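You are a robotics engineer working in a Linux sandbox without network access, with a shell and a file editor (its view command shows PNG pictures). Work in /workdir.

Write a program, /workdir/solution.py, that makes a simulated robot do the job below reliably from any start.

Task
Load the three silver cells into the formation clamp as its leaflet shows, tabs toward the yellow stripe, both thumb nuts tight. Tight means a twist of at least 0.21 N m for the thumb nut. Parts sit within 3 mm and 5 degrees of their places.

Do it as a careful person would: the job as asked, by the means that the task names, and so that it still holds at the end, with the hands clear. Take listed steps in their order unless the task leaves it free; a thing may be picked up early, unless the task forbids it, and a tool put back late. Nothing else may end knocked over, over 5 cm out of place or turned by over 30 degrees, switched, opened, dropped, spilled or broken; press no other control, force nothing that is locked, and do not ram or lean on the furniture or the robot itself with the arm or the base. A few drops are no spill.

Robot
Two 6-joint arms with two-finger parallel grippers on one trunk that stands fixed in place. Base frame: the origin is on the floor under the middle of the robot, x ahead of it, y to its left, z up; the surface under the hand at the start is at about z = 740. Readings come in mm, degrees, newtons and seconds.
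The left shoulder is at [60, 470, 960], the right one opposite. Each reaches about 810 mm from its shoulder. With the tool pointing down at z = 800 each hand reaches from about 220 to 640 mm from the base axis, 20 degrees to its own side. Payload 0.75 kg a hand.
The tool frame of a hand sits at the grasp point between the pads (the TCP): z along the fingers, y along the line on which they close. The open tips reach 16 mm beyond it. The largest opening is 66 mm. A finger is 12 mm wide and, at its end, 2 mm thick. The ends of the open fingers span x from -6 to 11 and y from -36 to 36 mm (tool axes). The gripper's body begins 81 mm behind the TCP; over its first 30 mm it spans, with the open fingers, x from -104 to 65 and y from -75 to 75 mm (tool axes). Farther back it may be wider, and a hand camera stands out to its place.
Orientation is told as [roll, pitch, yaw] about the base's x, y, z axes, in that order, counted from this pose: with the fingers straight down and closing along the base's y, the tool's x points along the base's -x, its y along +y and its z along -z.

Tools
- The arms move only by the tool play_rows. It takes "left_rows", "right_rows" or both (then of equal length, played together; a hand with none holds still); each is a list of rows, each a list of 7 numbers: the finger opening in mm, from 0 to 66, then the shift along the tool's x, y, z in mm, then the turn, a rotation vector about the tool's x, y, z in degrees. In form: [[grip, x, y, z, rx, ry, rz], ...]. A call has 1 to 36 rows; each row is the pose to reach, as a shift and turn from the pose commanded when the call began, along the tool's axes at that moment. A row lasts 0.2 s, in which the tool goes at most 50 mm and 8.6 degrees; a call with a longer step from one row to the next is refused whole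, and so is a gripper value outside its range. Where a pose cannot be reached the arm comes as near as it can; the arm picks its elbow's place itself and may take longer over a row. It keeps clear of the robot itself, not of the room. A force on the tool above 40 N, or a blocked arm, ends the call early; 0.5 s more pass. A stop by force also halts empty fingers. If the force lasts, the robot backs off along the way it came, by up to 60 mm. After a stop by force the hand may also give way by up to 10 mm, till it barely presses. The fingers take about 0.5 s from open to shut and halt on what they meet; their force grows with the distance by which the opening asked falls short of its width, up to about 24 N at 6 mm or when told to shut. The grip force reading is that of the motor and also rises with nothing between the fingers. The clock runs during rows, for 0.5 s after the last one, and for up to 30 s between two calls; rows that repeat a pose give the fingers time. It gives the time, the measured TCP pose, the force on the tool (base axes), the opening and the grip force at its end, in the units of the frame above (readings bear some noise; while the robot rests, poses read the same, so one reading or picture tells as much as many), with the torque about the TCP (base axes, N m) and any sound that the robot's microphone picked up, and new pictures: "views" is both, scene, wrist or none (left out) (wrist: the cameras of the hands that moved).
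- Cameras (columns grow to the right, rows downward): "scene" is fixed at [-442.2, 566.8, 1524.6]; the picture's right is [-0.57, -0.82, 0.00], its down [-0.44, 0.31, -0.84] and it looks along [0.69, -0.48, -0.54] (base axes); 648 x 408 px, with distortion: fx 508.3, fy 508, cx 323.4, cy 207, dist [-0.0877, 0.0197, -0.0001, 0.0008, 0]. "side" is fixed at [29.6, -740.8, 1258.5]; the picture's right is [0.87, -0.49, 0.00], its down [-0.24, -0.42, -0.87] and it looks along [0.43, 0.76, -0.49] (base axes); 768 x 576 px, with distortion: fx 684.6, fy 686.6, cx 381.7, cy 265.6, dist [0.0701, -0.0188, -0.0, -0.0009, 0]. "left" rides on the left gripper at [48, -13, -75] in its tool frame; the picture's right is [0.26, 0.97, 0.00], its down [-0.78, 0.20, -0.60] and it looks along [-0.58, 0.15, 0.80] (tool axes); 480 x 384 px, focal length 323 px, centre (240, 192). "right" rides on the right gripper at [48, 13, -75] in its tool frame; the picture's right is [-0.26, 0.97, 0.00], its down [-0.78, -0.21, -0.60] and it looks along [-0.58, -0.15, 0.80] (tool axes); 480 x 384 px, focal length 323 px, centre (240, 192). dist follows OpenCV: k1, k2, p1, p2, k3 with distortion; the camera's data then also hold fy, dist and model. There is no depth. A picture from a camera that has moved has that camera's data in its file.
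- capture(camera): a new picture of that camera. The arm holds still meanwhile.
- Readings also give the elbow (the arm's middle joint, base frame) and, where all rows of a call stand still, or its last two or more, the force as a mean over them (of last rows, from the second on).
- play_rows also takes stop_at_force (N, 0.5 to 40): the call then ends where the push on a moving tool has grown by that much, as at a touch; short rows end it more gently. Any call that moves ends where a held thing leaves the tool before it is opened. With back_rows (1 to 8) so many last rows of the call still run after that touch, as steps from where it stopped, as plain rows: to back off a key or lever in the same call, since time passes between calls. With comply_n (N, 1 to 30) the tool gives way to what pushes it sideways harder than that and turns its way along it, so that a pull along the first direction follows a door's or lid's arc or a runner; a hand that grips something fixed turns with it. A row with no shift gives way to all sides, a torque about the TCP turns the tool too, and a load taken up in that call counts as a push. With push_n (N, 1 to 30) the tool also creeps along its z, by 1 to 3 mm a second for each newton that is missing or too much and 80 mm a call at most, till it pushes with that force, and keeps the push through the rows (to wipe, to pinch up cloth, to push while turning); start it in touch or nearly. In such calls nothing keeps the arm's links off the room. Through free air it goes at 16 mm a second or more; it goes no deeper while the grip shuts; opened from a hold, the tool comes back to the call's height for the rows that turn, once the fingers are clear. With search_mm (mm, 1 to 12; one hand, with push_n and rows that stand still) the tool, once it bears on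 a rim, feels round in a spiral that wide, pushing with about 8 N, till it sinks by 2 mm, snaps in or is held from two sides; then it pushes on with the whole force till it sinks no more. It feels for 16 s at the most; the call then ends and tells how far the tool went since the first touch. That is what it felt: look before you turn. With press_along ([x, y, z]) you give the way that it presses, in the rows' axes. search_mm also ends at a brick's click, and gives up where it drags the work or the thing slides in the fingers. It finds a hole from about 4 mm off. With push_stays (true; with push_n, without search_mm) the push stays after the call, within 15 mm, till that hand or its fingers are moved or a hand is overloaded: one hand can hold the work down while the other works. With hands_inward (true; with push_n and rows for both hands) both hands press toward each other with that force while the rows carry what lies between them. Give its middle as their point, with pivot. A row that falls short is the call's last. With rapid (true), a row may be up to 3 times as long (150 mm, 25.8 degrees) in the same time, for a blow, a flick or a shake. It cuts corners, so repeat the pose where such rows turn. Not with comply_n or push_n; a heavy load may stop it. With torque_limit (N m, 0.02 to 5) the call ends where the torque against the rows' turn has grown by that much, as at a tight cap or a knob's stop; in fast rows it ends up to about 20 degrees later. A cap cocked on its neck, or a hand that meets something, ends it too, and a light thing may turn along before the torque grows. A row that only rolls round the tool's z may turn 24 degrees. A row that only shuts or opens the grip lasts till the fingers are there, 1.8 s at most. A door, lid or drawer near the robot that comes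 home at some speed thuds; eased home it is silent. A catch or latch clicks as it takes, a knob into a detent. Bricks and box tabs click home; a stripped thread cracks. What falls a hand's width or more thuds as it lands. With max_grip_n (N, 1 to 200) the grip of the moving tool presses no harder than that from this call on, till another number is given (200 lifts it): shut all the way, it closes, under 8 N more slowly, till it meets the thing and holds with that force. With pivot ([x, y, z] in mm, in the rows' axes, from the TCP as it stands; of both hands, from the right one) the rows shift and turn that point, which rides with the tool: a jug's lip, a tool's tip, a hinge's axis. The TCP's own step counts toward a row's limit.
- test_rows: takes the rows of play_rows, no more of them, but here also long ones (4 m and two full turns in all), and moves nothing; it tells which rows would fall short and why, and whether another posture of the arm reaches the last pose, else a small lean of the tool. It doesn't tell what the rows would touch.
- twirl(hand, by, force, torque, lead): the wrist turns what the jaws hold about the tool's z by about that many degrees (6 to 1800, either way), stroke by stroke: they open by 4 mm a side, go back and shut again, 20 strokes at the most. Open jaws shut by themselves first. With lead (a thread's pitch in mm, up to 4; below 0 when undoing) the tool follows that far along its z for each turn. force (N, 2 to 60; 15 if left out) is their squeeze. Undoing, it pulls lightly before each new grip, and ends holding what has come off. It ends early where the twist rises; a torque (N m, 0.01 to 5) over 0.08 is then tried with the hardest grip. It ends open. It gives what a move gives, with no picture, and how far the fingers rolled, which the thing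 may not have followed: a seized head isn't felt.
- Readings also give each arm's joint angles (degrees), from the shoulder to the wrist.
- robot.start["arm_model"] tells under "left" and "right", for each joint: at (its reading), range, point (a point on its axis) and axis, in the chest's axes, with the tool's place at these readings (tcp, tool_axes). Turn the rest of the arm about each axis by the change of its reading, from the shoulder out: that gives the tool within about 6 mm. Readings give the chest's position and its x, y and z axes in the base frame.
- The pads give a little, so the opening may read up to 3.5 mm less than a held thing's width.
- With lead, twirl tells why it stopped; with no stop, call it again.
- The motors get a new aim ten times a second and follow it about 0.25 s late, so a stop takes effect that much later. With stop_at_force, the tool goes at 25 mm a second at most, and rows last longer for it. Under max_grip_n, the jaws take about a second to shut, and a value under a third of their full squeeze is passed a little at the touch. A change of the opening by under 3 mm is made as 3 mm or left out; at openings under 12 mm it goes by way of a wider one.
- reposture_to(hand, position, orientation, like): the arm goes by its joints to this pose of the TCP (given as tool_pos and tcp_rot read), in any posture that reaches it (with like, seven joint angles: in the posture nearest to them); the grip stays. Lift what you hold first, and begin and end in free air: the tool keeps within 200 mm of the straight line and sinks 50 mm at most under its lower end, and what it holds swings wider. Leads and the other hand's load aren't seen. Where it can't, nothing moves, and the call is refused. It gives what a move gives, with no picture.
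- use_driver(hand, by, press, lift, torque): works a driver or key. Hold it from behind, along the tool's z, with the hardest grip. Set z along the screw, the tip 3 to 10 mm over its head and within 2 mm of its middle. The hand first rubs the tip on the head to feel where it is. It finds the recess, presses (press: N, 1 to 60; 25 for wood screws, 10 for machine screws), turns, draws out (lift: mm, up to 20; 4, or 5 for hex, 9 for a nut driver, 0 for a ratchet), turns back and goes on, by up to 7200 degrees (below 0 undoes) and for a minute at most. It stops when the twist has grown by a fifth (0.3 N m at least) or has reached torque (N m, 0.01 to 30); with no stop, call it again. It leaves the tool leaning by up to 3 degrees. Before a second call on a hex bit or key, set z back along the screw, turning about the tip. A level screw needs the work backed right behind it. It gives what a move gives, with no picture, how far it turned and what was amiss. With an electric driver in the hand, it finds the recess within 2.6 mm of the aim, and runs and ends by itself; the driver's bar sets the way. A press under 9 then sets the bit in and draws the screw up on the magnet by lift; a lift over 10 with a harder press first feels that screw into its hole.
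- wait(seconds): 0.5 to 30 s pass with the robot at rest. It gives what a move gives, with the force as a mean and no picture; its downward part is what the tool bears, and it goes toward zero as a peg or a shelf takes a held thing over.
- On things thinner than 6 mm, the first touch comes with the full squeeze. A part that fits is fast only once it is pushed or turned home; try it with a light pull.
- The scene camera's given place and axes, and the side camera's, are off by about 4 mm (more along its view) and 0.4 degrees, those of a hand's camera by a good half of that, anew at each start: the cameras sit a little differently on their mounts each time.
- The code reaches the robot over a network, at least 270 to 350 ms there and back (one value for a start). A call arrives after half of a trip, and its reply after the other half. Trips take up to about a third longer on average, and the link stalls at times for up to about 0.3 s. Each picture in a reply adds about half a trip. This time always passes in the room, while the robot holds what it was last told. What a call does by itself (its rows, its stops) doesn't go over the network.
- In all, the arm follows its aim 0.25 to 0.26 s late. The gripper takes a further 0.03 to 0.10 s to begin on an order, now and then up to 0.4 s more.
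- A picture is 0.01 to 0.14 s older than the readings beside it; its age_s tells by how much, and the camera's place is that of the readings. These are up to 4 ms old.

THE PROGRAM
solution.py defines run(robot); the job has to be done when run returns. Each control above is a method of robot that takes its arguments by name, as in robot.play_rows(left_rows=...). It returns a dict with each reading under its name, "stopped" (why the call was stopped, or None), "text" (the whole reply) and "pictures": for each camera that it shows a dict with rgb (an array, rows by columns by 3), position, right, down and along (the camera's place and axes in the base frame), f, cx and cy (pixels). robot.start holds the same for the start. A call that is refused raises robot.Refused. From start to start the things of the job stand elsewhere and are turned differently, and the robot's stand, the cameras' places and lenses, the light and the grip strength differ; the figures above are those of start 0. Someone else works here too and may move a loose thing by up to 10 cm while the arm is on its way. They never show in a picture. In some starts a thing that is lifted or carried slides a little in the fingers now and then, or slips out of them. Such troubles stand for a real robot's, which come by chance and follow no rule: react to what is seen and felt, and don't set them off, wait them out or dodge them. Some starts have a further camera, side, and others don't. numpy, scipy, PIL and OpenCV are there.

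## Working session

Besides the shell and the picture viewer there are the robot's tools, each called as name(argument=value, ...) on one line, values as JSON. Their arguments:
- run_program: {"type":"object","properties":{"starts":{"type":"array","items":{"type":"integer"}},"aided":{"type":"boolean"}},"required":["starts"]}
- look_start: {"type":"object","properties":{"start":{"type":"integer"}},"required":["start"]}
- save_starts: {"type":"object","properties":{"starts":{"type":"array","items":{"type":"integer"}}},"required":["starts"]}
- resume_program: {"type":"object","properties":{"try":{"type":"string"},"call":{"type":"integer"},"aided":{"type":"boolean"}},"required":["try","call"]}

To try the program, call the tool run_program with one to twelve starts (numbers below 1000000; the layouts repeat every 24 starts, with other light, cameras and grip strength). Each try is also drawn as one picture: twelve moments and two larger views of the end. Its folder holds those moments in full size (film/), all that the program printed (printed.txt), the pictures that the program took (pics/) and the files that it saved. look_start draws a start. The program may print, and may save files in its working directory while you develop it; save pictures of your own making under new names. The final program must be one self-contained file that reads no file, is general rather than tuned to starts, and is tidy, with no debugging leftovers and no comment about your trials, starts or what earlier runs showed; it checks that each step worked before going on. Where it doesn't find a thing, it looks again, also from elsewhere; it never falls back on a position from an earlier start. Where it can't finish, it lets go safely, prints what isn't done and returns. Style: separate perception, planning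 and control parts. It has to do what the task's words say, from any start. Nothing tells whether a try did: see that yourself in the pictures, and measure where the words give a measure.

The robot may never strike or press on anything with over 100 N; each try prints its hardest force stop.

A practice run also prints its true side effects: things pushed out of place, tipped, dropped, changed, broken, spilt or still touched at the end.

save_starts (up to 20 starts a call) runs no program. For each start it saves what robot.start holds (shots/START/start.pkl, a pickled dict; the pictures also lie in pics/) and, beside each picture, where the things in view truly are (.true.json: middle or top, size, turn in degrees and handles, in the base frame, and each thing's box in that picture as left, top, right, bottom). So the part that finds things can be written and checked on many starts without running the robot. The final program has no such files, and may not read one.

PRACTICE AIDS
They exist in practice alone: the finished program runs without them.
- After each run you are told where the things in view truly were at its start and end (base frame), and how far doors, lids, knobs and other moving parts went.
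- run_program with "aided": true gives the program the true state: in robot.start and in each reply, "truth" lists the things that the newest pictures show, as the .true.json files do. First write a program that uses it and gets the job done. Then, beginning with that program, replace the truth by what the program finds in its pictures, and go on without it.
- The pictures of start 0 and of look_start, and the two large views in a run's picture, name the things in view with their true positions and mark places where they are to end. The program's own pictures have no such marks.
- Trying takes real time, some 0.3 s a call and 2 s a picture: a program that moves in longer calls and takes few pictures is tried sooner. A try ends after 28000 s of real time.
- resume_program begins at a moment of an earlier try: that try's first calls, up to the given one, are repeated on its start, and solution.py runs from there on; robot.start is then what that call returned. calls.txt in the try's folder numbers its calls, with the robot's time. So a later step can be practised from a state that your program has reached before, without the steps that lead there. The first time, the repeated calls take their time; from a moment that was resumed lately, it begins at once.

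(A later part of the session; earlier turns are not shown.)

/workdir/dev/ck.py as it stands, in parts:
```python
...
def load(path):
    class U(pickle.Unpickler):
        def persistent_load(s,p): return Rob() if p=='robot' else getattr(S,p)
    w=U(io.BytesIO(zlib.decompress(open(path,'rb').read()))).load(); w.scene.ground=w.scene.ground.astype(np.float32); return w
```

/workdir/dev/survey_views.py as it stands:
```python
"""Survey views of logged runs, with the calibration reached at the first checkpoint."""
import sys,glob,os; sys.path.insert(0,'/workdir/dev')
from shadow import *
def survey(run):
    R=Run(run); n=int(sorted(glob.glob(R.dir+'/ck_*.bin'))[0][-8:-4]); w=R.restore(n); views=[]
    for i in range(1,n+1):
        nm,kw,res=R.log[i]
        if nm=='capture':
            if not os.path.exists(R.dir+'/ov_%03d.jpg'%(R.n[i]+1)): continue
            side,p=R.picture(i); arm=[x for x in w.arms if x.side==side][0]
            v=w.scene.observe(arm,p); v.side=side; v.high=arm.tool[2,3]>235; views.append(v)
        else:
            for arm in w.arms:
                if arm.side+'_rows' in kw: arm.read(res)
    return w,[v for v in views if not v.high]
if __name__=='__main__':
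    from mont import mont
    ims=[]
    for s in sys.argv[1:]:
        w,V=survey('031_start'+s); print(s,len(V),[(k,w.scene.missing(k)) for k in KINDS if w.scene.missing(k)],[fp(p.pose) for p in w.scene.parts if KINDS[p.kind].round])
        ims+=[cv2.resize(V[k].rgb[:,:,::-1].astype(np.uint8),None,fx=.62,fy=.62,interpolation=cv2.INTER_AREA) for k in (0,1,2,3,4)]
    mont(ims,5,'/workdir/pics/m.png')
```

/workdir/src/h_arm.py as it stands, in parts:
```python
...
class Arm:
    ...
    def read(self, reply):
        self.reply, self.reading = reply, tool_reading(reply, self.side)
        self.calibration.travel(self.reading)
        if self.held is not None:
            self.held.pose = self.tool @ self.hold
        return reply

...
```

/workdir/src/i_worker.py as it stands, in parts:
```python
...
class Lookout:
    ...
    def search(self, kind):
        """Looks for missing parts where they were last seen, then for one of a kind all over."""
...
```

View /workdir/pics/m.png

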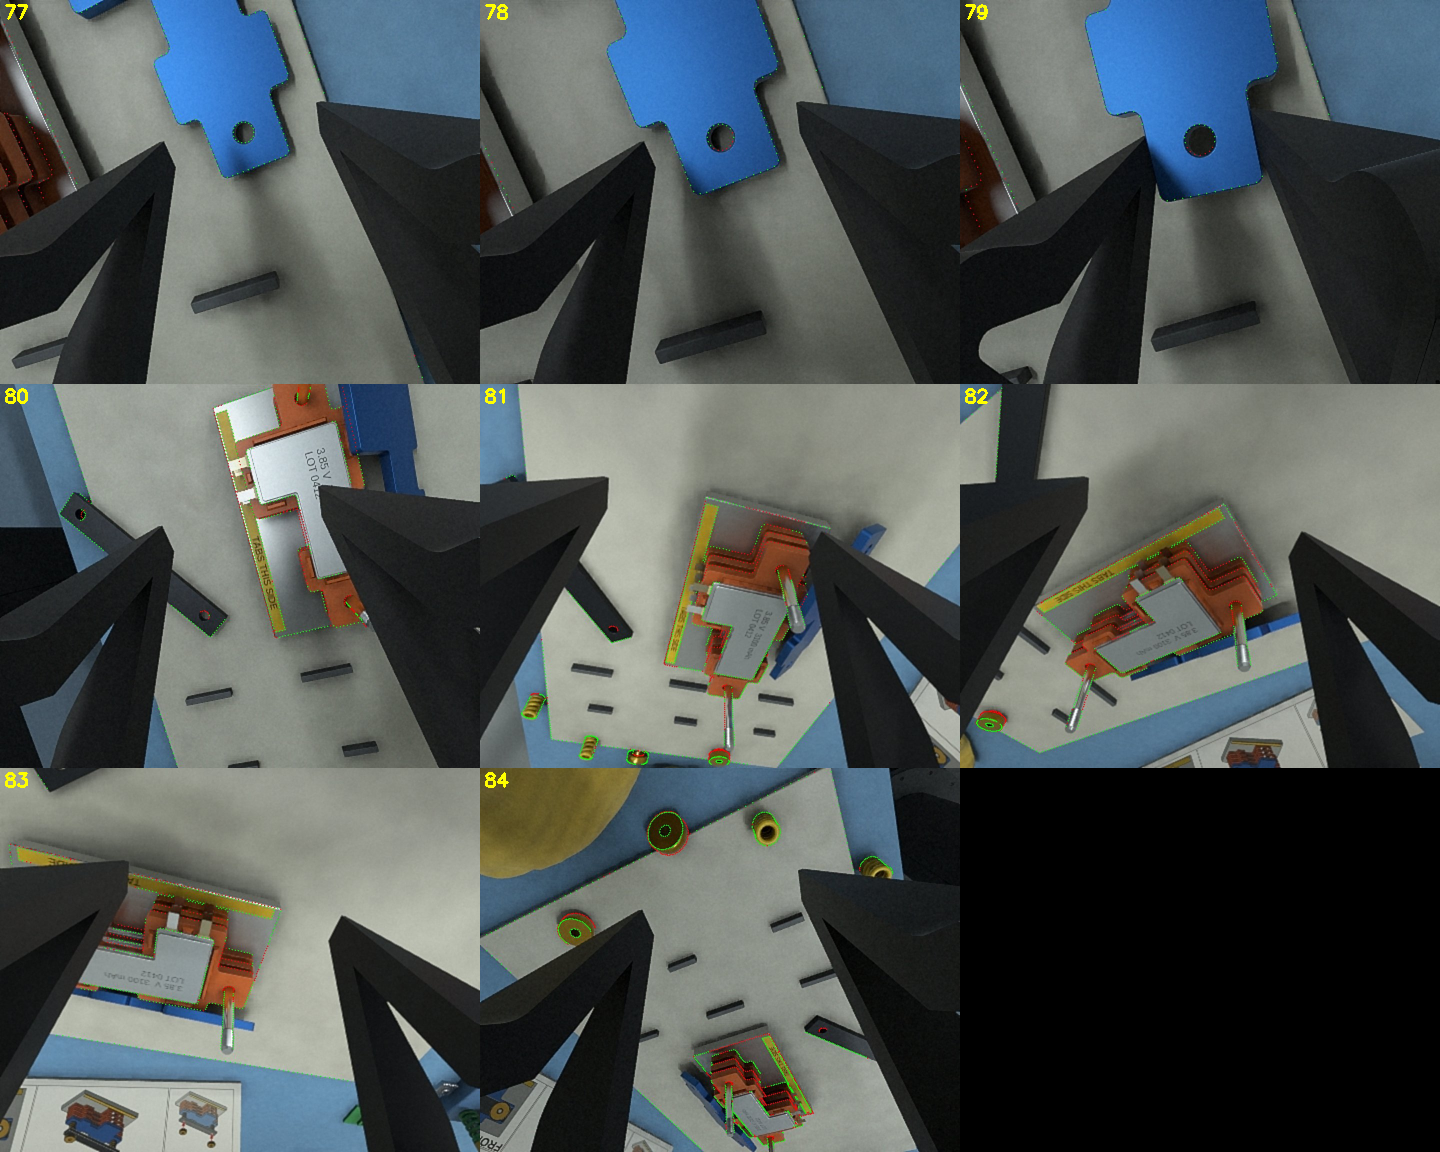

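```bash
cd /workdir && python3 - <<'E'
import glob,re,pickle,numpy as np
tot={}
for d in sorted(glob.glob('runs/03[134]_*')):
    try: L=open(d+'/log.txt').read().split('\n')
    except: continue
    last=None; held=''
    for i,l in enumerate(L):
        if 'plan ===' in l:
            last=l; m=re.search(r'=== (\w+) \w+ grip(\([^)]*\))',l); tot[m[1],m[2]]=tot.get((m[1],m[2]),0)+1
        if 'look' in l: held=l
        if 'SETBACK' in l and 'slipped' in l:
            print(d,l[:70]); print('    ',last[:170]); print('    ',held[:60], L[i-1][:90])
            nx=[x for x in L[i:] if 'plan ===' in x][:1]; print('    next',nx and nx[0][:170])
print(tot)
E
```

```text
runs/031_start25 [621/212 t1358] !!! SETBACK the spring slipped out of the fingers
     [580/195 t0] plan === spring right grip(0, 0, 14) lean 16 skew 0 cost 9.6 final True (-86.8 -90.5 -0.9 y-43.9 t0.4) -> (0.1 69.8 59.5 y-44.9 t0.0) (71 calls)
     [620/212 t0] look r (22 92 80) corr 0.1 0.1 0.0 boa 30/31 ba [621/212 t1358] feel [3.9, 2.9, 15.7] [0.6, -1.0, 0.0] z=79.6 F=[-4.1, -3.4, 9.6] (1 calls
    next []
runs/031_start27 [325/113 t700] !!! SETBACK something slipped out of the right hand
     [317/111 t0] plan === plate right grip(0, -12.0, 4.5) lean 20 skew 0 cost 3.8 final True (-108.2 -12.3 -0.6 y-0.4 t0.9) -> (0.6 -0.8 51.5 y0.4 t0.0) (0 calls)
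     [321/113 t0] look r (-109 -23 15) corr -0.1 -0.0 -0.2 bas 28 [325/113 t700] TEXT play_rows stopped in row 6 (right hand): the held thing left the tool;
    next [328/114 t0] plan === plate right grip(0, -12.0, 4.5) lean 28 skew 0 cost 4.8 final True (-108.9 -13.9 -0.3 y0.2 t0.6) -> (0.6 -0.8 51.5 y0.3 t0.0) (0 calls)
runs/031_start31 [429/143 t986] !!! SETBACK something slipped out of the right hand
     [415/141 t0] plan === spring right grip(0, 0, 14) lean 0 skew 0 cost 0.0 final True (-14.0 -335.2 -8.3 y142.7 t0.2) -> (0.5 -69.4 59.5 y0.2 t0.0) (0 calls)
     [420/143 t0] look r (-12 -337 23) corr -0.0 -0.1 -0.4 spr 65 [429/143 t986] TEXT play_rows stopped in row 6 (right hand): the held thing left the tool;
    next [436/146 t0] plan === spring right grip(0, 0, 14) lean 48 skew 12 cost 17.9 final False (-64.5 -370.1 -0.8 y-139.9 t89.0) -> (-60.0 -155.0 0.0 y90.0 t0.0) (4 calls)
runs/031_start31 [872/247 t1911] !!! SETBACK something slipped out of the right hand
     [861/244 t1888] plan === nut right grip(0, 0, 9.5) lean 0 skew 0 cost 0.0 final True (-99.0 -52.9 -0.8 y-152.8 t1.0) -> (0.5 -70.6 99.0 y0.4 t0.0) (0 calls)
     [871/247 t0] look r (-100 -54 32) corr 0.1 0.0 0.1 bas 31/40 [872/247 t1911] TEXT play_rows stopped in row 4 (right hand): the held thing left the tool
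    next [875/248 t0] plan === nut right grip(0, 0, 9.5) lean 8 skew 0 cost 0.4 final True (-105.6 -58.5 0.0 y32.7 t0.0) -> (0.8 -69.2 99.0 y90.8 t0.0) (0 calls)
runs/031_start32 [236/76 t540] !!! SETBACK something slipped out of the left hand
     [223/74 t0] plan === carrier left grip(-37, 30, 4.5) lean 16 skew 0 cost 6.8 final True (-150.4 139.0 0.1 y-59.2 t0.6) -> (-0.4 -0.3 39.0 y-0.2 t0.0) (0 calls)
     [229/76 t0] look l (-141 188 16) corr -0.2 0.1 0.0 boa 29/30 [236/76 t540] TEXT play_rows stopped in row 6 (left hand): the held thing left the tool; t
    next [239/77 t0] plan === carrier right grip(0, -12.0, 4.5) lean 20 skew 0 cost 6.9 final True (-150.8 142.5 0.4 y-58.3 t0.2) -> (-0.4 -0.3 39.0 y-0.2 t0.0) (0 calls)
runs/031_start34 [119/46 t277] !!! SETBACK something slipped out of the left hand
     [106/43 t0] plan === carrier left grip(-37, 30, 4.5) lean 20 skew 0 cost 5.0 final True (-116.5 215.6 -0.1 y0.0 t0.2) -> (0.6 -0.1 27.0 y-0.2 t0.0) (0 calls)
     [118/46 t0] look l (-153 244 31) corr 0.1 -0.0 -0.0 boa 20/2 [119/46 t277] TEXT play_rows stopped in row 7 (left hand): the held thing left the tool; t
    next [122/47 t0] plan === carrier left grip(-37, 30, 4.5) lean 12 skew 0 cost 6.8 final True (-7.6 215.7 0.0 y0.1 t0.2) -> (0.8 -0.2 27.0 y-0.2 t0.0) (0 calls)
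runs/031_start34 [689/199 t1450] !!! SETBACK something slipped out of the right hand
     [678/197 t1427] plan === nut right grip(0, 0, 9.5) lean 24 skew 0 cost 5.6 final True (-65.9 -322.0 -2.2 y-24.5 t44.0) -> (0.5 -70.1 99.0 y-149.9 t0.0) (0 calls)
     [683/199 t0] look r (-61 -332 16) corr -0.4 0.0 0.1 boa 87/8 [689/199 t1450] TEXT play_rows stopped in row 6 (right hand): the held thing left the tool
    next []
runs/031_start35 [159/57 t373] !!! SETBACK something slipped out of the left hand
     [146/54 t0] plan === carrier left grip(-37, 30, 4.5) lean 20 skew 0 cost 5.4 final True (13.9 241.8 -0.0 y-1.6 t0.4) -> (-0.5 -0.1 39.0 y0.0 t0.0) (0 calls)
     [158/57 t0] look l (-21 275 29) corr 0.0 0.0 0.0 car 66/66 | [159/57 t373] TEXT play_rows stopped in row 11 (left hand): the held thing left the tool; 
    next [166/60 t0] plan === carrier left grip(0, -12.0, 4.5) lean 32 skew 0 cost 10.6 final True (46.9 143.3 1.1 y22.2 t0.8) -> (-0.4 0.1 39.0 y0.0 t0.0) (4 calls)
runs/033_start38 [694/181 t1677] !!! SETBACK something slipped out of the right hand
     [486/151 t1134] plan === nut right grip(0, 0, 9.5) lean 32 skew 0 cost 6.1 final True (107.4 -322.2 -1.2 y-8.7 t44.7) -> (0.5 -69.8 99.0 y105.2 t0.0) (0 calls)
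     [682/181 t0] look r (3 -69 94) corr -0.3 -0.1 0.2 boa 30/30  [694/181 t1677] TEXT play_rows stopped in row 4 (right hand): the held thing left the tool
    next []
runs/033_start44 [820/205 t1877] !!! SETBACK something slipped out of the right hand
     [529/159 t1165] plan === nut right grip(0, 0, 9.5) lean 16 skew 0 cost 2.4 final True (159.0 -246.5 -6.5 y116.9 t9.6) -> (-1.5 -70.8 99.0 y89.7 t0.0) (0 calls)
     [808/205 t0] look r (-19 -76 95) corr -0.2 -0.2 0.1 boa 29/2 [820/205 t1877] TEXT play_rows stopped in row 2 (right hand): the held thing left the tool
    next []
runs/033_start45 [225/75 t517] !!! SETBACK something slipped out of the right hand
     [206/72 t0] plan === plate right grip(0, -72, 4.5) lean 32 skew 8 cost 28.8 final False (112.2 0.1 0.1 y0.1 t0.1) -> (-39.0 153.0 0.0 y-60.0 t0.0) (0 calls)
     [224/75 t0] look r (113 -71 29) corr -0.2 -0.1 0.2 bas 16/22 [225/75 t517] TEXT play_rows stopped in row 10 (right hand): the held thing left the tool;
    next [228/76 t0] plan === plate right grip(0, -12.0, 4.5) lean 20 skew 4 cost 9.0 final True (64.7 -69.0 10.6 y-35.8 t9.7) -> (0.0 0.5 51.5 y-0.0 t0.0) (0 calls)
runs/033_start45 [879/195 t2021] !!! SETBACK something slipped out of the right hand
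     [587/158 t1325] plan === nut right grip(0, 0, 9.5) lean 8 skew 0 cost 1.3 final True (146.6 -301.8 -0.1 y142.0 t0.0) -> (0.5 -70.6 99.0 y-149.6 t0.0) (0 calls)
     [876/195 t0] look r (-2 -69 94) corr 0.2 -0.2 0.0 boa 33/33  [879/195 t2021] TEXT play_rows stopped in row 13 (right hand): the held thing left the too
    next []
runs/033_start45 [900/200 t2073] !!! SETBACK something slipped out of the right hand
     [587/158 t1325] plan === nut right grip(0, 0, 9.5) lean 8 skew 0 cost 1.3 final True (146.6 -301.8 -0.1 y142.0 t0.0) -> (0.5 -70.6 99.0 y-149.6 t0.0) (0 calls)
     [896/200 t0] look r (1 -71 98) corr 0.1 0.4 -0.1 boa 33/33 b [900/200 t2073] TEXT play_rows stopped in row 20 (right hand): the held thing left the too
    next []
runs/033_start45 [937/210 t2159] !!! SETBACK something slipped out of the right hand
     [587/158 t1325] plan === nut right grip(0, 0, 9.5) lean 8 skew 0 cost 1.3 final True (146.6 -301.8 -0.1 y142.0 t0.0) -> (0.5 -70.6 99.0 y-149.6 t0.0) (0 calls)
     [934/210 t0] look r (-8 -72 98) corr -0.1 1.2 -0.1 boa 31/31 [937/210 t2159] TEXT play_rows stopped in row 10 (right hand): the held thing left the too
    next []
runs/033_start47 [230/78 t526] !!! SETBACK something slipped out of the left hand
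     [217/75 t0] plan === carrier left grip(-37, 30, 4.5) lean 12 skew 0 cost 8.1 final False (100.5 215.9 -0.0 y0.1 t0.3) -> (-137.0 139.0 0.0 y-75.0 t0.0) (0 calls)
     [229/78 t0] look l (61 247 22) corr 0.0 -0.5 -0.2 car 63/64  [230/78 t526] TEXT play_rows stopped in row 14 (left hand): the held thing left the tool; 
    next [233/79 t0] plan === carrier left grip(0, -12.0, 4.5) lean 4 skew 0 cost 6.4 final False (59.0 285.5 -0.1 y51.1 t0.0) -> (-137.0 139.0 0.0 y-75.0 t0.0) (0 calls)
runs/033_start47 [655/191 t1447] !!! SETBACK something slipped out of the right hand
     [642/188 t1416] plan === nut right grip(0, 0, 9.5) lean 0 skew 0 cost 0.2 final True (144.1 -397.2 -8.0 y137.5 t0.0) -> (-1.2 -70.9 99.0 y-0.1 t0.0) (0 calls)
     [654/191 t0] look r (138 -397 15) corr -0.0 -0.1 -0.0 nut 66 [655/191 t1447] TEXT play_rows stopped in row 18 (right hand): the held thing left the too
    next [658/192 t0] plan === nut right grip(0, 0, 9.5) lean 8 skew 0 cost 0.4 final True (77.4 -272.1 0.0 y15.5 t0.0) -> (-1.2 -70.9 99.0 y89.9 t0.0) (0 calls)
runs/034_start57 [151/50 t360] !!! SETBACK something slipped out of the right hand
     [137/47 t0] plan === carrier right grip(0, -12.0, 4.5) lean 12 skew 0 cost 1.9 final True (-135.7 152.9 -0.1 y-59.9 t0.1) -> (-0.3 0.0 27.0 y-0.0 t0.0) (0 calls)
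     [150/50 t0] look r (-146 147 27) corr -0.1 -0.0 0.1 car 95/1 [151/50 t360] TEXT play_rows stopped in row 8 (right hand): the held thing left the tool; 
    next [154/51 t0] plan === carrier right grip(0, -12.0, 4.5) lean 4 skew 0 cost 3.1 final True (-120.3 115.9 -0.0 y-80.2 t0.0) -> (-0.3 0.0 27.0 y-0.0 t0.0) (0 calls)
runs/034_start58 [230/79 t530] !!! SETBACK something slipped out of the right hand
     [215/76 t0] plan === plate right grip(0, -72, 4.5) lean 28 skew 8 cost 24.8 final False (112.2 -0.5 0.1 y-0.1 t0.1) -> (-123.0 97.0 0.0 y0.0 t0.0) (0 calls)
     [229/79 t0] look r (108 -72 21) corr -0.0 -0.4 0.2 bas 16/19 [230/79 t530] TEXT play_rows stopped in row 10 (right hand): the held thing left the tool;
    next []
{('carrier', '(-37, 30, 4.5)'): 66, ('cell', '(0, -12.0, 2)'): 121, ('plate', '(0, -72, 4.5)'): 14, ('plate', '(0, -12.0, 4.5)'): 34, ('spring', '(0, 0, 14)'): 120, ('bar', '(0, 0, 4.5)'): 35, ('nut', '(0, 0, 9.5)'): 93, ('carrier', '(0, -12.0, 4.5)'): 125, ('plate', '(-37, 30, 4.5)'): 7, ('bar', '(0, 20, 4.5)'): 6, ('bar', '(0, -20, 4.5)'): 3}
```

```bash
cd /workdir && ls shots | tr '\n' ' '; ls shots/0 shots/0/pics; head -c 900 shots/0/pics/000_scene.true.json; echo; cat dev/t_plan2.py | head -60; ls dev cache | tr '\n' ' '
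```

```text
0 1 10 11 12 13 14 15 16 17 18 19 2 20 21 22 23 3 4 5 6 7 8 9 shots/0:
pics
start.pkl

shots/0/pics:
000_left.json
000_left.png
000_left.true.json
000_right.json
000_right.png
000_right.true.json
000_scene.json
000_scene.png
000_scene.true.json
000_side.json
000_side.png
000_side.true.json
{"time_s": 0.0, "things": [{"name": "cell carrier", "centre": [357.0, 185.0, 754.0], "size": [172.0, 76.0, 11.0], "yaw": -90.0, "tilt": 0, "foot_top_z": [748.0, 759.0], "box": [222, 267, 294, 309]}, {"name": "bare pouch cell", "centre": [346.0, -205.0, 758.0], "size": [98.0, 74.0, 4.0], "yaw": -90.0, "tilt": 0, "foot_top_z": [756.0, 760.0], "box": [371, 220, 407, 245]}, {"name": "cell carrier", "centre": [466.0, 249.0, 754.0], "size": [172.0, 76.0, 11.0], "yaw": 103.0, "tilt": 0, "foot_top_z": [748.0, 759.0], "box": [190, 254, 250, 298]}, {"name": "bare pouch cell", "centre": [454.0, -205.0, 758.0], "size": [98.0, 74.0, 4.0], "yaw": -90.0, "tilt": 0, "foot_top_z": [756.0, 760.0], "box": [346, 203, 380, 225]}, {"name": "cell carrier", "centre": [573.0, 185.0, 754.0], "size": [172.0, 76.0, 11.0], "yaw": -90.0, "tilt": 0, "foot_top_z": [748.0, 759.0], "box": [190, 226, 250, 259]}, {"name": 
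"""Plans whole jobs from the surveyed scenes of a batch."""
import sys,time; sys.path.insert(0,'/workdir/dev')
from survey_views import *
import os
def scene(s):
    f='/workdir/cache/sv_%s.pkl'%s
    if not os.path.exists(f):
        w,V=survey('031_start'+s); w.scene.parts=[]; w.scene.ground=Relief([w.scene.board]).heights; w.scene.discover(V)
        for v in V: v.paints={}
        pickle.dump((w,V),open(f,'wb'))
    w,V=pickle.load(open(f,'rb')); sc=w.scene
    for a in w.arms: a.kinematics.limits[2,0]=max(a.kinematics.limits[2,0],np.degrees(a.kinematics.slopes[1]-a.kinematics.slopes[0])+LEAST_BEND)
    sc.clutter=Clutter(); sc.map_ground(V,trunk_heights(w.arms[0]))
    return w,V
def txt(m,n,k):
    f=lambda T:'%d'%round(angle_between(T[:3,2],-UP)); a,b=f(m.source@m.approach),f(m.destination@m.grasp.tool); sk=gap(m.approach,m.grasp.tool)[1]
    return ('[%.0f]'%m.cost if n==0 else '+')+m.grasp.arm.side[0].upper()+['','l','e','e'][KINDS[k].grips.index(m.grasp.grip)]+a+('>'+b if a!=b else '')+('s%d'%round(sk) if sk>1 else '')
if __name__=='__main__':
  for s in sys.argv[1:]:
    w,V=scene(s); sc=w.scene; out=[]; t=time.time()
    for k,y,z in STEPS:
        x=k[:2]+':'
        for n in range(5):
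            ms=[m for m in (Router(w.arms,sc,p,flat_pose(0,y,z)).first_move() for p in sc.loose(k)) if m]
            if not ms: x+='NONE!!'+str([fp(p.pose) for p in sc.loose(k)]); break
            m=min(ms,key=lambda m:m.cost); x+=txt(m,n,k); m.part.pose=m.destination
            if m.final: m.part.placed=True; break
        out.append(x)
    print(s,'%.0fs'%(time.time()-t),' '.join(out),flush=True)
cache: sv_24.pkl sv_25.pkl sv_26.pkl sv_27.pkl sv_28.pkl sv_29.pkl sv_30.pkl sv_31.pkl sv_32.pkl sv_33.pkl sv_34.pkl sv_35.pkl  dev: D.pkl body.py cams11.pkl ck.py devlog.py edit.py exp1.py exp10.py exp11.py exp12.py exp13.py exp14.py exp15.py exp16.py exp17.py exp18.py exp19.py exp2.py exp3.py exp4.py exp5.py exp6.py exp7.py exp8.py exp9.py geo.py kin0.py lg.sh lib0.py mk_nutset.py mont.py ov.py replay.py sh.sh shadow.py shapes0.py smoke.py survey_views.py t1.py t10.py t2.py t3.py t4.py t5.py t6.py t7.py t7b.py t8.py t9.py t_bar0.py t_barbias.py t_barfix.py t_base.py t_basemove.py t_body.py t_body2.py t_body3.py t_body4.py t_crop.py t_disc.py t_enter.py t_first.py t_flip.py t_hull.py t_hull2.py t_k.py t_kit.py t_kit2.py t_lead.py t_nut.py t_nut2.py t_nut3.py t_nut4.py t_paint.py t_plan.py t_plan2.py t_plate.py t_plate2.py t_plate3.py t_plate4.py t_survey.py t_view.py trk0.py u1.py u2.py 
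```

save_starts(starts=[1000,1001,1002,1003,1004,1005,1006,1007,1008,1009,1010,1011,1012,1013,1014,1015,1016,1017,1018,1019])

```text
shots/1000: start.pkl, pics/000_scene.true.json, pics/000_right.true.json, pics/000_left.true.json, pics/000_side.true.json
shots/1001: start.pkl, pics/000_scene.true.json, pics/000_right.true.json, pics/000_left.true.json, pics/000_side.true.json
shots/1002: start.pkl, pics/000_scene.true.json, pics/000_right.true.json, pics/000_left.true.json, pics/000_side.true.json
shots/1003: start.pkl, pics/000_scene.true.json, pics/000_right.true.json, pics/000_left.true.json, pics/000_side.true.json
shots/1004: start.pkl, pics/000_scene.true.json, pics/000_right.true.json, pics/000_left.true.json, pics/000_side.true.json
shots/1005: start.pkl, pics/000_scene.true.json, pics/000_right.true.json, pics/000_left.true.json, pics/000_side.true.json
shots/1006: start.pkl, pics/000_scene.true.json, pics/000_right.true.json, pics/000_left.true.json, pics/000_side.true.json
shots/1007: start.pkl, pics/000_scene.true.json, pics/000_right.true.json, pics/000_left.true.json, pics/000_side.true.json
shots/1008: start.pkl, pics/000_scene.true.json, pics/000_right.true.json, pics/000_left.true.json, pics/000_side.true.json
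shots/1009: start.pkl, pics/000_scene.true.json, pics/000_right.true.json, pics/000_left.true.json, pics/000_side.true.json
shots/1010: start.pkl, pics/000_scene.true.json, pics/000_right.true.json, pics/000_left.true.json, pics/000_side.true.json
shots/1011: start.pkl, pics/000_scene.true.json, pics/000_right.true.json, pics/000_left.true.json, pics/000_side.true.json
shots/1012: start.pkl, pics/000_scene.true.json, pics/000_right.true.json, pics/000_left.true.json, pics/000_side.true.json
shots/1013: start.pkl, pics/000_scene.true.json, pics/000_right.true.json, pics/000_left.true.json, pics/000_side.true.json
shots/1014: start.pkl, pics/000_scene.true.json, pics/000_right.true.json, pics/000_left.true.json, pics/000_side.true.json
shots/1015: start.pkl, pics/000_scene.true.json, pics/000_right.true.json, pics/000_left.true.json, pics/000_side.true.json
shots/1016: start.pkl, pics/000_scene.true.json, pics/000_right.true.json, pics/000_left.true.json, pics/000_side.true.json
shots/1017: start.pkl, pics/000_scene.true.json, pics/000_right.true.json, pics/000_left.true.json, pics/000_side.true.json
shots/1018: start.pkl, pics/000_scene.true.json, pics/000_right.true.json, pics/000_left.true.json, pics/000_side.true.json
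shots/1019: start.pkl, pics/000_scene.true.json, pics/000_right.true.json, pics/000_left.true.json, pics/000_side.true.json
```

```bash
cd /workdir; ls shots | tr '\n' ' '; cat > dev/dist.py <<'E'
import glob,json,numpy as np,sys
def truth(s):
    out={}
    for f in glob.glob('/workdir/shots/%s/pics/*.true.json'%s):
        for t in json.load(open(f))['things']:
            if 'centre' in t: out[(t['name'],tuple(t['centre']))]=t
    T=list(out.values()); b=[t for t in T if t['name']=='clamp base'][0]; o=np.array(b['centre'])+(14,0,0); o[2]=748
    for t in T: t['kit']=np.array(t['centre'])-o
    return T,o
if __name__=='__main__':
    for s in sorted(int(d.split('/')[-1]) for d in glob.glob('/workdir/shots/*')):
        T,o=truth(s); f=lambda n:' '.join('(%d %d %d t%d)'%(*t['kit'],t.get('tilt',0)) for t in T if t['name']==n)
        print(s,s%24,o[:2],'S',f('die spring'),'N',f('thumb nut'),'B',f('bridge bar'),'P',f('pressure plate'),'shirt',f('work t-shirt'))
E
python3 dev/dist.py
```

```text
0 1 10 1000 1001 1002 1003 1004 1005 1006 1007 1008 1009 1010 1011 1012 1013 1014 1015 1016 1017 1018 1019 11 12 13 14 15 16 17 18 19 2 20 21 22 23 3 4 5 6 7 8 9 0 0 [485. -30.] S (-210 -33 1 t90) (-83 -387 4 t0) N (32 -327 3 t40) (144 -257 7 t0) B (-145 0 4 t0) P (100 0 4 t0) shirt 
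1 1 [ 535. -130.] S (-189 -295 12 t0) (-86 -90 12 t0) N (71 -259 7 t0) (-80 -313 7 t0) B (-164 19 4 t0) P (100 0 4 t0) shirt 
2 2 [ 485. -130.] S (-202 -281 4 t0) (-88 -372 4 t0) N (-29 -278 7 t0) (129 -267 7 t0) B (-140 -20 4 t0) P (100 0 4 t0) shirt 
3 3 [485. -30.] S (-203 -189 4 t0) (-10 -330 4 t0) N (-87 -301 7 t0) (35 -265 7 t0) B (-195 21 2 t31) P (100 0 4 t0) shirt 
4 4 [485. -80.] S (-205 -147 4 t0) (149 -200 12 t0) N (60 -333 0 t8) (58 -267 7 t0) B (-103 -19 4 t0) P (100 0 4 t0) shirt 
5 5 [485. -30.] S (-177 -298 12 t0) (100 -349 4 t0) N (-43 -284 7 t0) (156 -226 4 t48) B (-180 -7 4 t0) P (100 0 4 t0) shirt 
6 6 [435. -80.] S (-87 -2 12 t0) (4 -268 12 t0) N (-129 -306 7 t0) (13 -314 7 t0) B (-145 0 4 t0) P (100 0 4 t0) shirt (-1 -464 38 t0)
7 7 [485. -80.] S (-154 -309 12 t0) (-14 -334 4 t0) N (140 -391 -1 t0) (-99 -53 7 t0) B (-145 0 4 t0) P (100 0 4 t0) shirt 
8 8 [485. -30.] S (-205 -4 4 t0) (170 -213 1 t90) N (159 -293 2 t34) (97 -308 7 t0) B (-145 0 4 t0) P (100 0 4 t0) shirt 
9 9 [ 535. -130.] S (-209 -251 1 t90) (-105 -253 12 t0) N (-1 -312 7 t0) (144 -210 7 t0) B (-125 -25 4 t0) P (100 0 4 t0) shirt 
10 10 [485. -30.] S (-204 -230 4 t0) (-134 -302 12 t0) N (-66 -326 4 t46) (49 -291 7 t0) B (-158 -7 4 t0) P (100 0 4 t0) shirt 
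11 11 [485. -30.] S (-150 -309 12 t0) (-87 -87 12 t0) N (-16 -305 7 t0) (109 -312 7 t0) B (-145 0 4 t0) P (100 0 4 t0) shirt (-1 -464 38 t0)
12 12 [435. -80.] S (-204 -5 4 t0) (159 -233 4 t0) N (-38 -306 7 t0) (61 -295 7 t0) B (-145 0 4 t0) P (141 -24 4 t0) shirt 
13 13 [435. -30.] S (-140 -282 12 t0) (-107 -299 12 t0) N (67 -320 7 t0) (158 -324 0 t10) B (-115 30 4 t0) P (100 52 4 t0) shirt (-1 -464 38 t0)
14 14 [435. -30.] S (-141 -261 12 t0) (-32 -310 12 t0) N (108 -325 4 t49) (100 -273 7 t0) B (-129 29 4 t0) P (100 0 4 t0) shirt (-1 -464 38 t0)
15 15 [ 485. -130.] S (-202 -193 4 t0) (165 -119 4 t0) N (142 -258 7 t0) (13 -316 7 t0) B (-144 31 4 t0) P (140 24 4 t0) shirt 
16 16 [ 535. -130.] S (-202 -78 4 t0) (90 -264 12 t0) N (139 -257 7 t0) (2 -327 3 t41) B (-145 0 4 t0) P (100 0 4 t0) shirt 
17 17 [485. -30.] S (-187 -297 12 t0) (-27 -277 12 t0) N (156 -238 4 t44) (-51 -327 3 t41) B (-148 -29 4 t0) P (100 0 4 t0) shirt (-1 -463 38 t0)
18 18 [485. -30.] S (-149 -332 4 t0) (-83 -319 12 t0) N (158 -210 3 t38) (84 -309 7 t0) B (-198 -7 2 t15) P (100 0 4 t0) shirt (-1 -464 38 t0)
19 19 [485.  20.] S (-105 15 12 t0) (177 -315 1 t90) N (-22 -302 7 t0) (-93 -72 7 t0) B (-196 20 2 t17) P (100 0 4 t0) shirt 
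20 20 [ 485. -130.] S (-205 -281 4 t0) (99 -319 12 t0) N (2 -257 7 t0) (160 -245 0 t10) B (-131 -29 4 t0) P (100 0 4 t0) shirt (-1 -464 38 t0)
21 21 [485. -30.] S (-108 0 12 t0) (-98 -268 12 t0) N (146 -301 7 t0) (74 -287 7 t0) B (-145 0 4 t0) P (100 0 4 t0) shirt 
22 22 [ 485. -130.] S (-187 -249 12 t0) (121 -301 12 t0) N (158 -250 3 t37) (71 -314 7 t0) B (-145 0 4 t0) P (100 0 4 t0) shirt 
23 23 [ 485. -130.] S (-184 41 12 t0) (-98 -299 12 t0) N (67 -259 7 t0) (144 -396 -1 t0) B (-145 0 4 t0) P (100 0 4 t0) shirt (-1 -464 38 t0)
1000 16 [ 535. -130.] S (-202 -78 4 t0) (90 -264 12 t0) N (139 -257 7 t0) (2 -327 3 t41) B (-145 0 4 t0) P (100 0 4 t0) shirt 
1001 17 [485. -30.] S (-187 -297 12 t0) (-27 -277 12 t0) N (156 -238 4 t44) (-51 -327 3 t41) B (-148 -29 4 t0) P (100 0 4 t0) shirt (-1 -464 38 t0)
1002 18 [485. -30.] S (-149 -332 4 t0) (-83 -319 12 t0) N (158 -210 3 t38) (84 -309 7 t0) B (-198 -7 2 t15) P (100 0 4 t0) shirt (-1 -464 38 t0)
1003 19 [485.  20.] S (-105 15 12 t0) (177 -315 1 t90) N (-22 -302 7 t0) (-93 -72 7 t0) B (-196 20 2 t17) P (100 0 4 t0) shirt (-1 -464 38 t0)
1004 20 [ 485. -130.] S (-205 -281 4 t0) (99 -319 12 t0) N (2 -257 7 t0) (160 -245 0 t10) B (-131 -29 4 t0) P (100 0 4 t0) shirt (-1 -464 38 t0)
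1005 21 [485. -30.] S (-108 0 12 t0) (-98 -268 12 t0) N (146 -301 7 t0) (74 -287 7 t0) B (-145 0 4 t0) P (100 0 4 t0) shirt 
1006 22 [ 485. -130.] S (-187 -249 12 t0) (121 -301 12 t0) N (158 -250 3 t37) (71 -314 7 t0) B (-145 0 4 t0) P (100 0 4 t0) shirt (-1 -464 38 t0)
1007 23 [ 485. -130.] S (-184 41 12 t0) (-98 -299 12 t0) N (67 -259 7 t0) (144 -396 -1 t0) B (-145 0 4 t0) P (100 0 4 t0) shirt (-1 -464 38 t0)
1008 0 [485. -30.] S (-210 -33 1 t90) (-83 -387 4 t0) N (32 -327 3 t40) (144 -257 7 t0) B (-145 0 4 t0) P (100 0 4 t0) shirt 
1009 1 [ 535. -130.] S (-189 -295 12 t0) (-86 -90 12 t0) N (71 -259 7 t0) (-80 -313 7 t0) B (-164 19 4 t0) P (100 0 4 t0) shirt 
1010 2 [ 485. -130.] S (-202 -281 4 t0) (-88 -373 4 t0) N (-29 -278 7 t0) (129 -267 7 t0) B (-140 -20 4 t0) P (100 0 4 t0) shirt (-1 -464 38 t0)
1011 3 [485. -30.] S (-203 -189 4 t0) (-10 -330 4 t0) N (-87 -301 7 t0) (35 -265 7 t0) B (-195 21 2 t31) P (100 0 4 t0) shirt 
1012 4 [485. -80.] S (-205 -147 4 t0) (149 -200 12 t0) N (60 -333 0 t8) (58 -267 7 t0) B (-103 -19 4 t0) P (100 0 4 t0) shirt (-1 -463 38 t0)
1013 5 [485. -30.] S (-177 -298 12 t0) (100 -349 4 t0) N (-43 -284 7 t0) (156 -226 4 t48) B (-180 -7 4 t0) P (100 0 4 t0) shirt 
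1014 6 [435. -80.] S (-87 -2 12 t0) (4 -268 12 t0) N (-129 -306 7 t0) (13 -314 7 t0) B (-145 0 4 t0) P (100 0 4 t0) shirt (-1 -464 38 t0)
1015 7 [485. -80.] S (-154 -309 12 t0) (-13 -334 4 t0) N (140 -391 -1 t0) (-99 -53 7 t0) B (-145 0 4 t0) P (100 0 4 t0) shirt (-1 -463 38 t0)
1016 8 [485. -30.] S (-205 -4 4 t0) (171 -213 1 t90) N (159 -293 2 t34) (97 -308 7 t0) B (-145 0 4 t0) P (100 0 4 t0) shirt 
1017 9 [ 535. -130.] S (-209 -250 1 t90) (-105 -253 12 t0) N (-1 -312 7 t0) (144 -210 7 t0) B (-125 -25 4 t0) P (100 0 4 t0) shirt 
1018 10 [485. -30.] S (-204 -230 4 t0) (-134 -302 12 t0) N (-66 -326 4 t46) (49 -291 7 t0) B (-158 -7 4 t0) P (100 0 4 t0) shirt (-1 -464 38 t0)
1019 11 [485. -30.] S (-150 -309 12 t0) (-87 -87 12 t0) N (-16 -305 7 t0) (109 -312 7 t0) B (-145 0 4 t0) P (100 0 4 t0) shirt 
```

```bash
cd /workdir && ls && wc -l src/*.py && ls bak runs | tail -60
```

```text
bak
build.sh
cache
dev
dump.py
fine.txt
log.txt
pics
runs
shots
solution.py
src
start0
   111 src/a_geometry.py
   310 src/b_models.py
   291 src/c_vision.py
   165 src/c_xsearch.py
    81 src/d_calibration.py
   154 src/e_scene.py
    74 src/f_kinematics.py
   392 src/g_planner.py
   278 src/h_arm.py
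   113 src/i_worker.py
   460 src/j_skills.py
  2429 total
013_start9
014_start11
014_start12
015_start11
015_start12
016_start11
017_start11
018_start11
019_start11
020_start11
021_start1
021_start11
021_start12
021_start7
022_start12
023_start12
024_start12
025_start12
026_start12
027_start12
028_start12
029_start12
030_start12
031_start24
031_start25
031_start26
031_start27
031_start28
031_start29
031_start30
031_start31
031_start32
031_start33
031_start34
031_start35
032_start12
033_start36
033_start37
033_start38
033_start39
033_start40
033_start41
033_start42
033_start43
033_start44
033_start45
033_start46
033_start47
034_start48
034_start49
034_start50
034_start51
034_start52
034_start53
034_start54
034_start55
034_start56
034_start57
034_start58
034_start59
```

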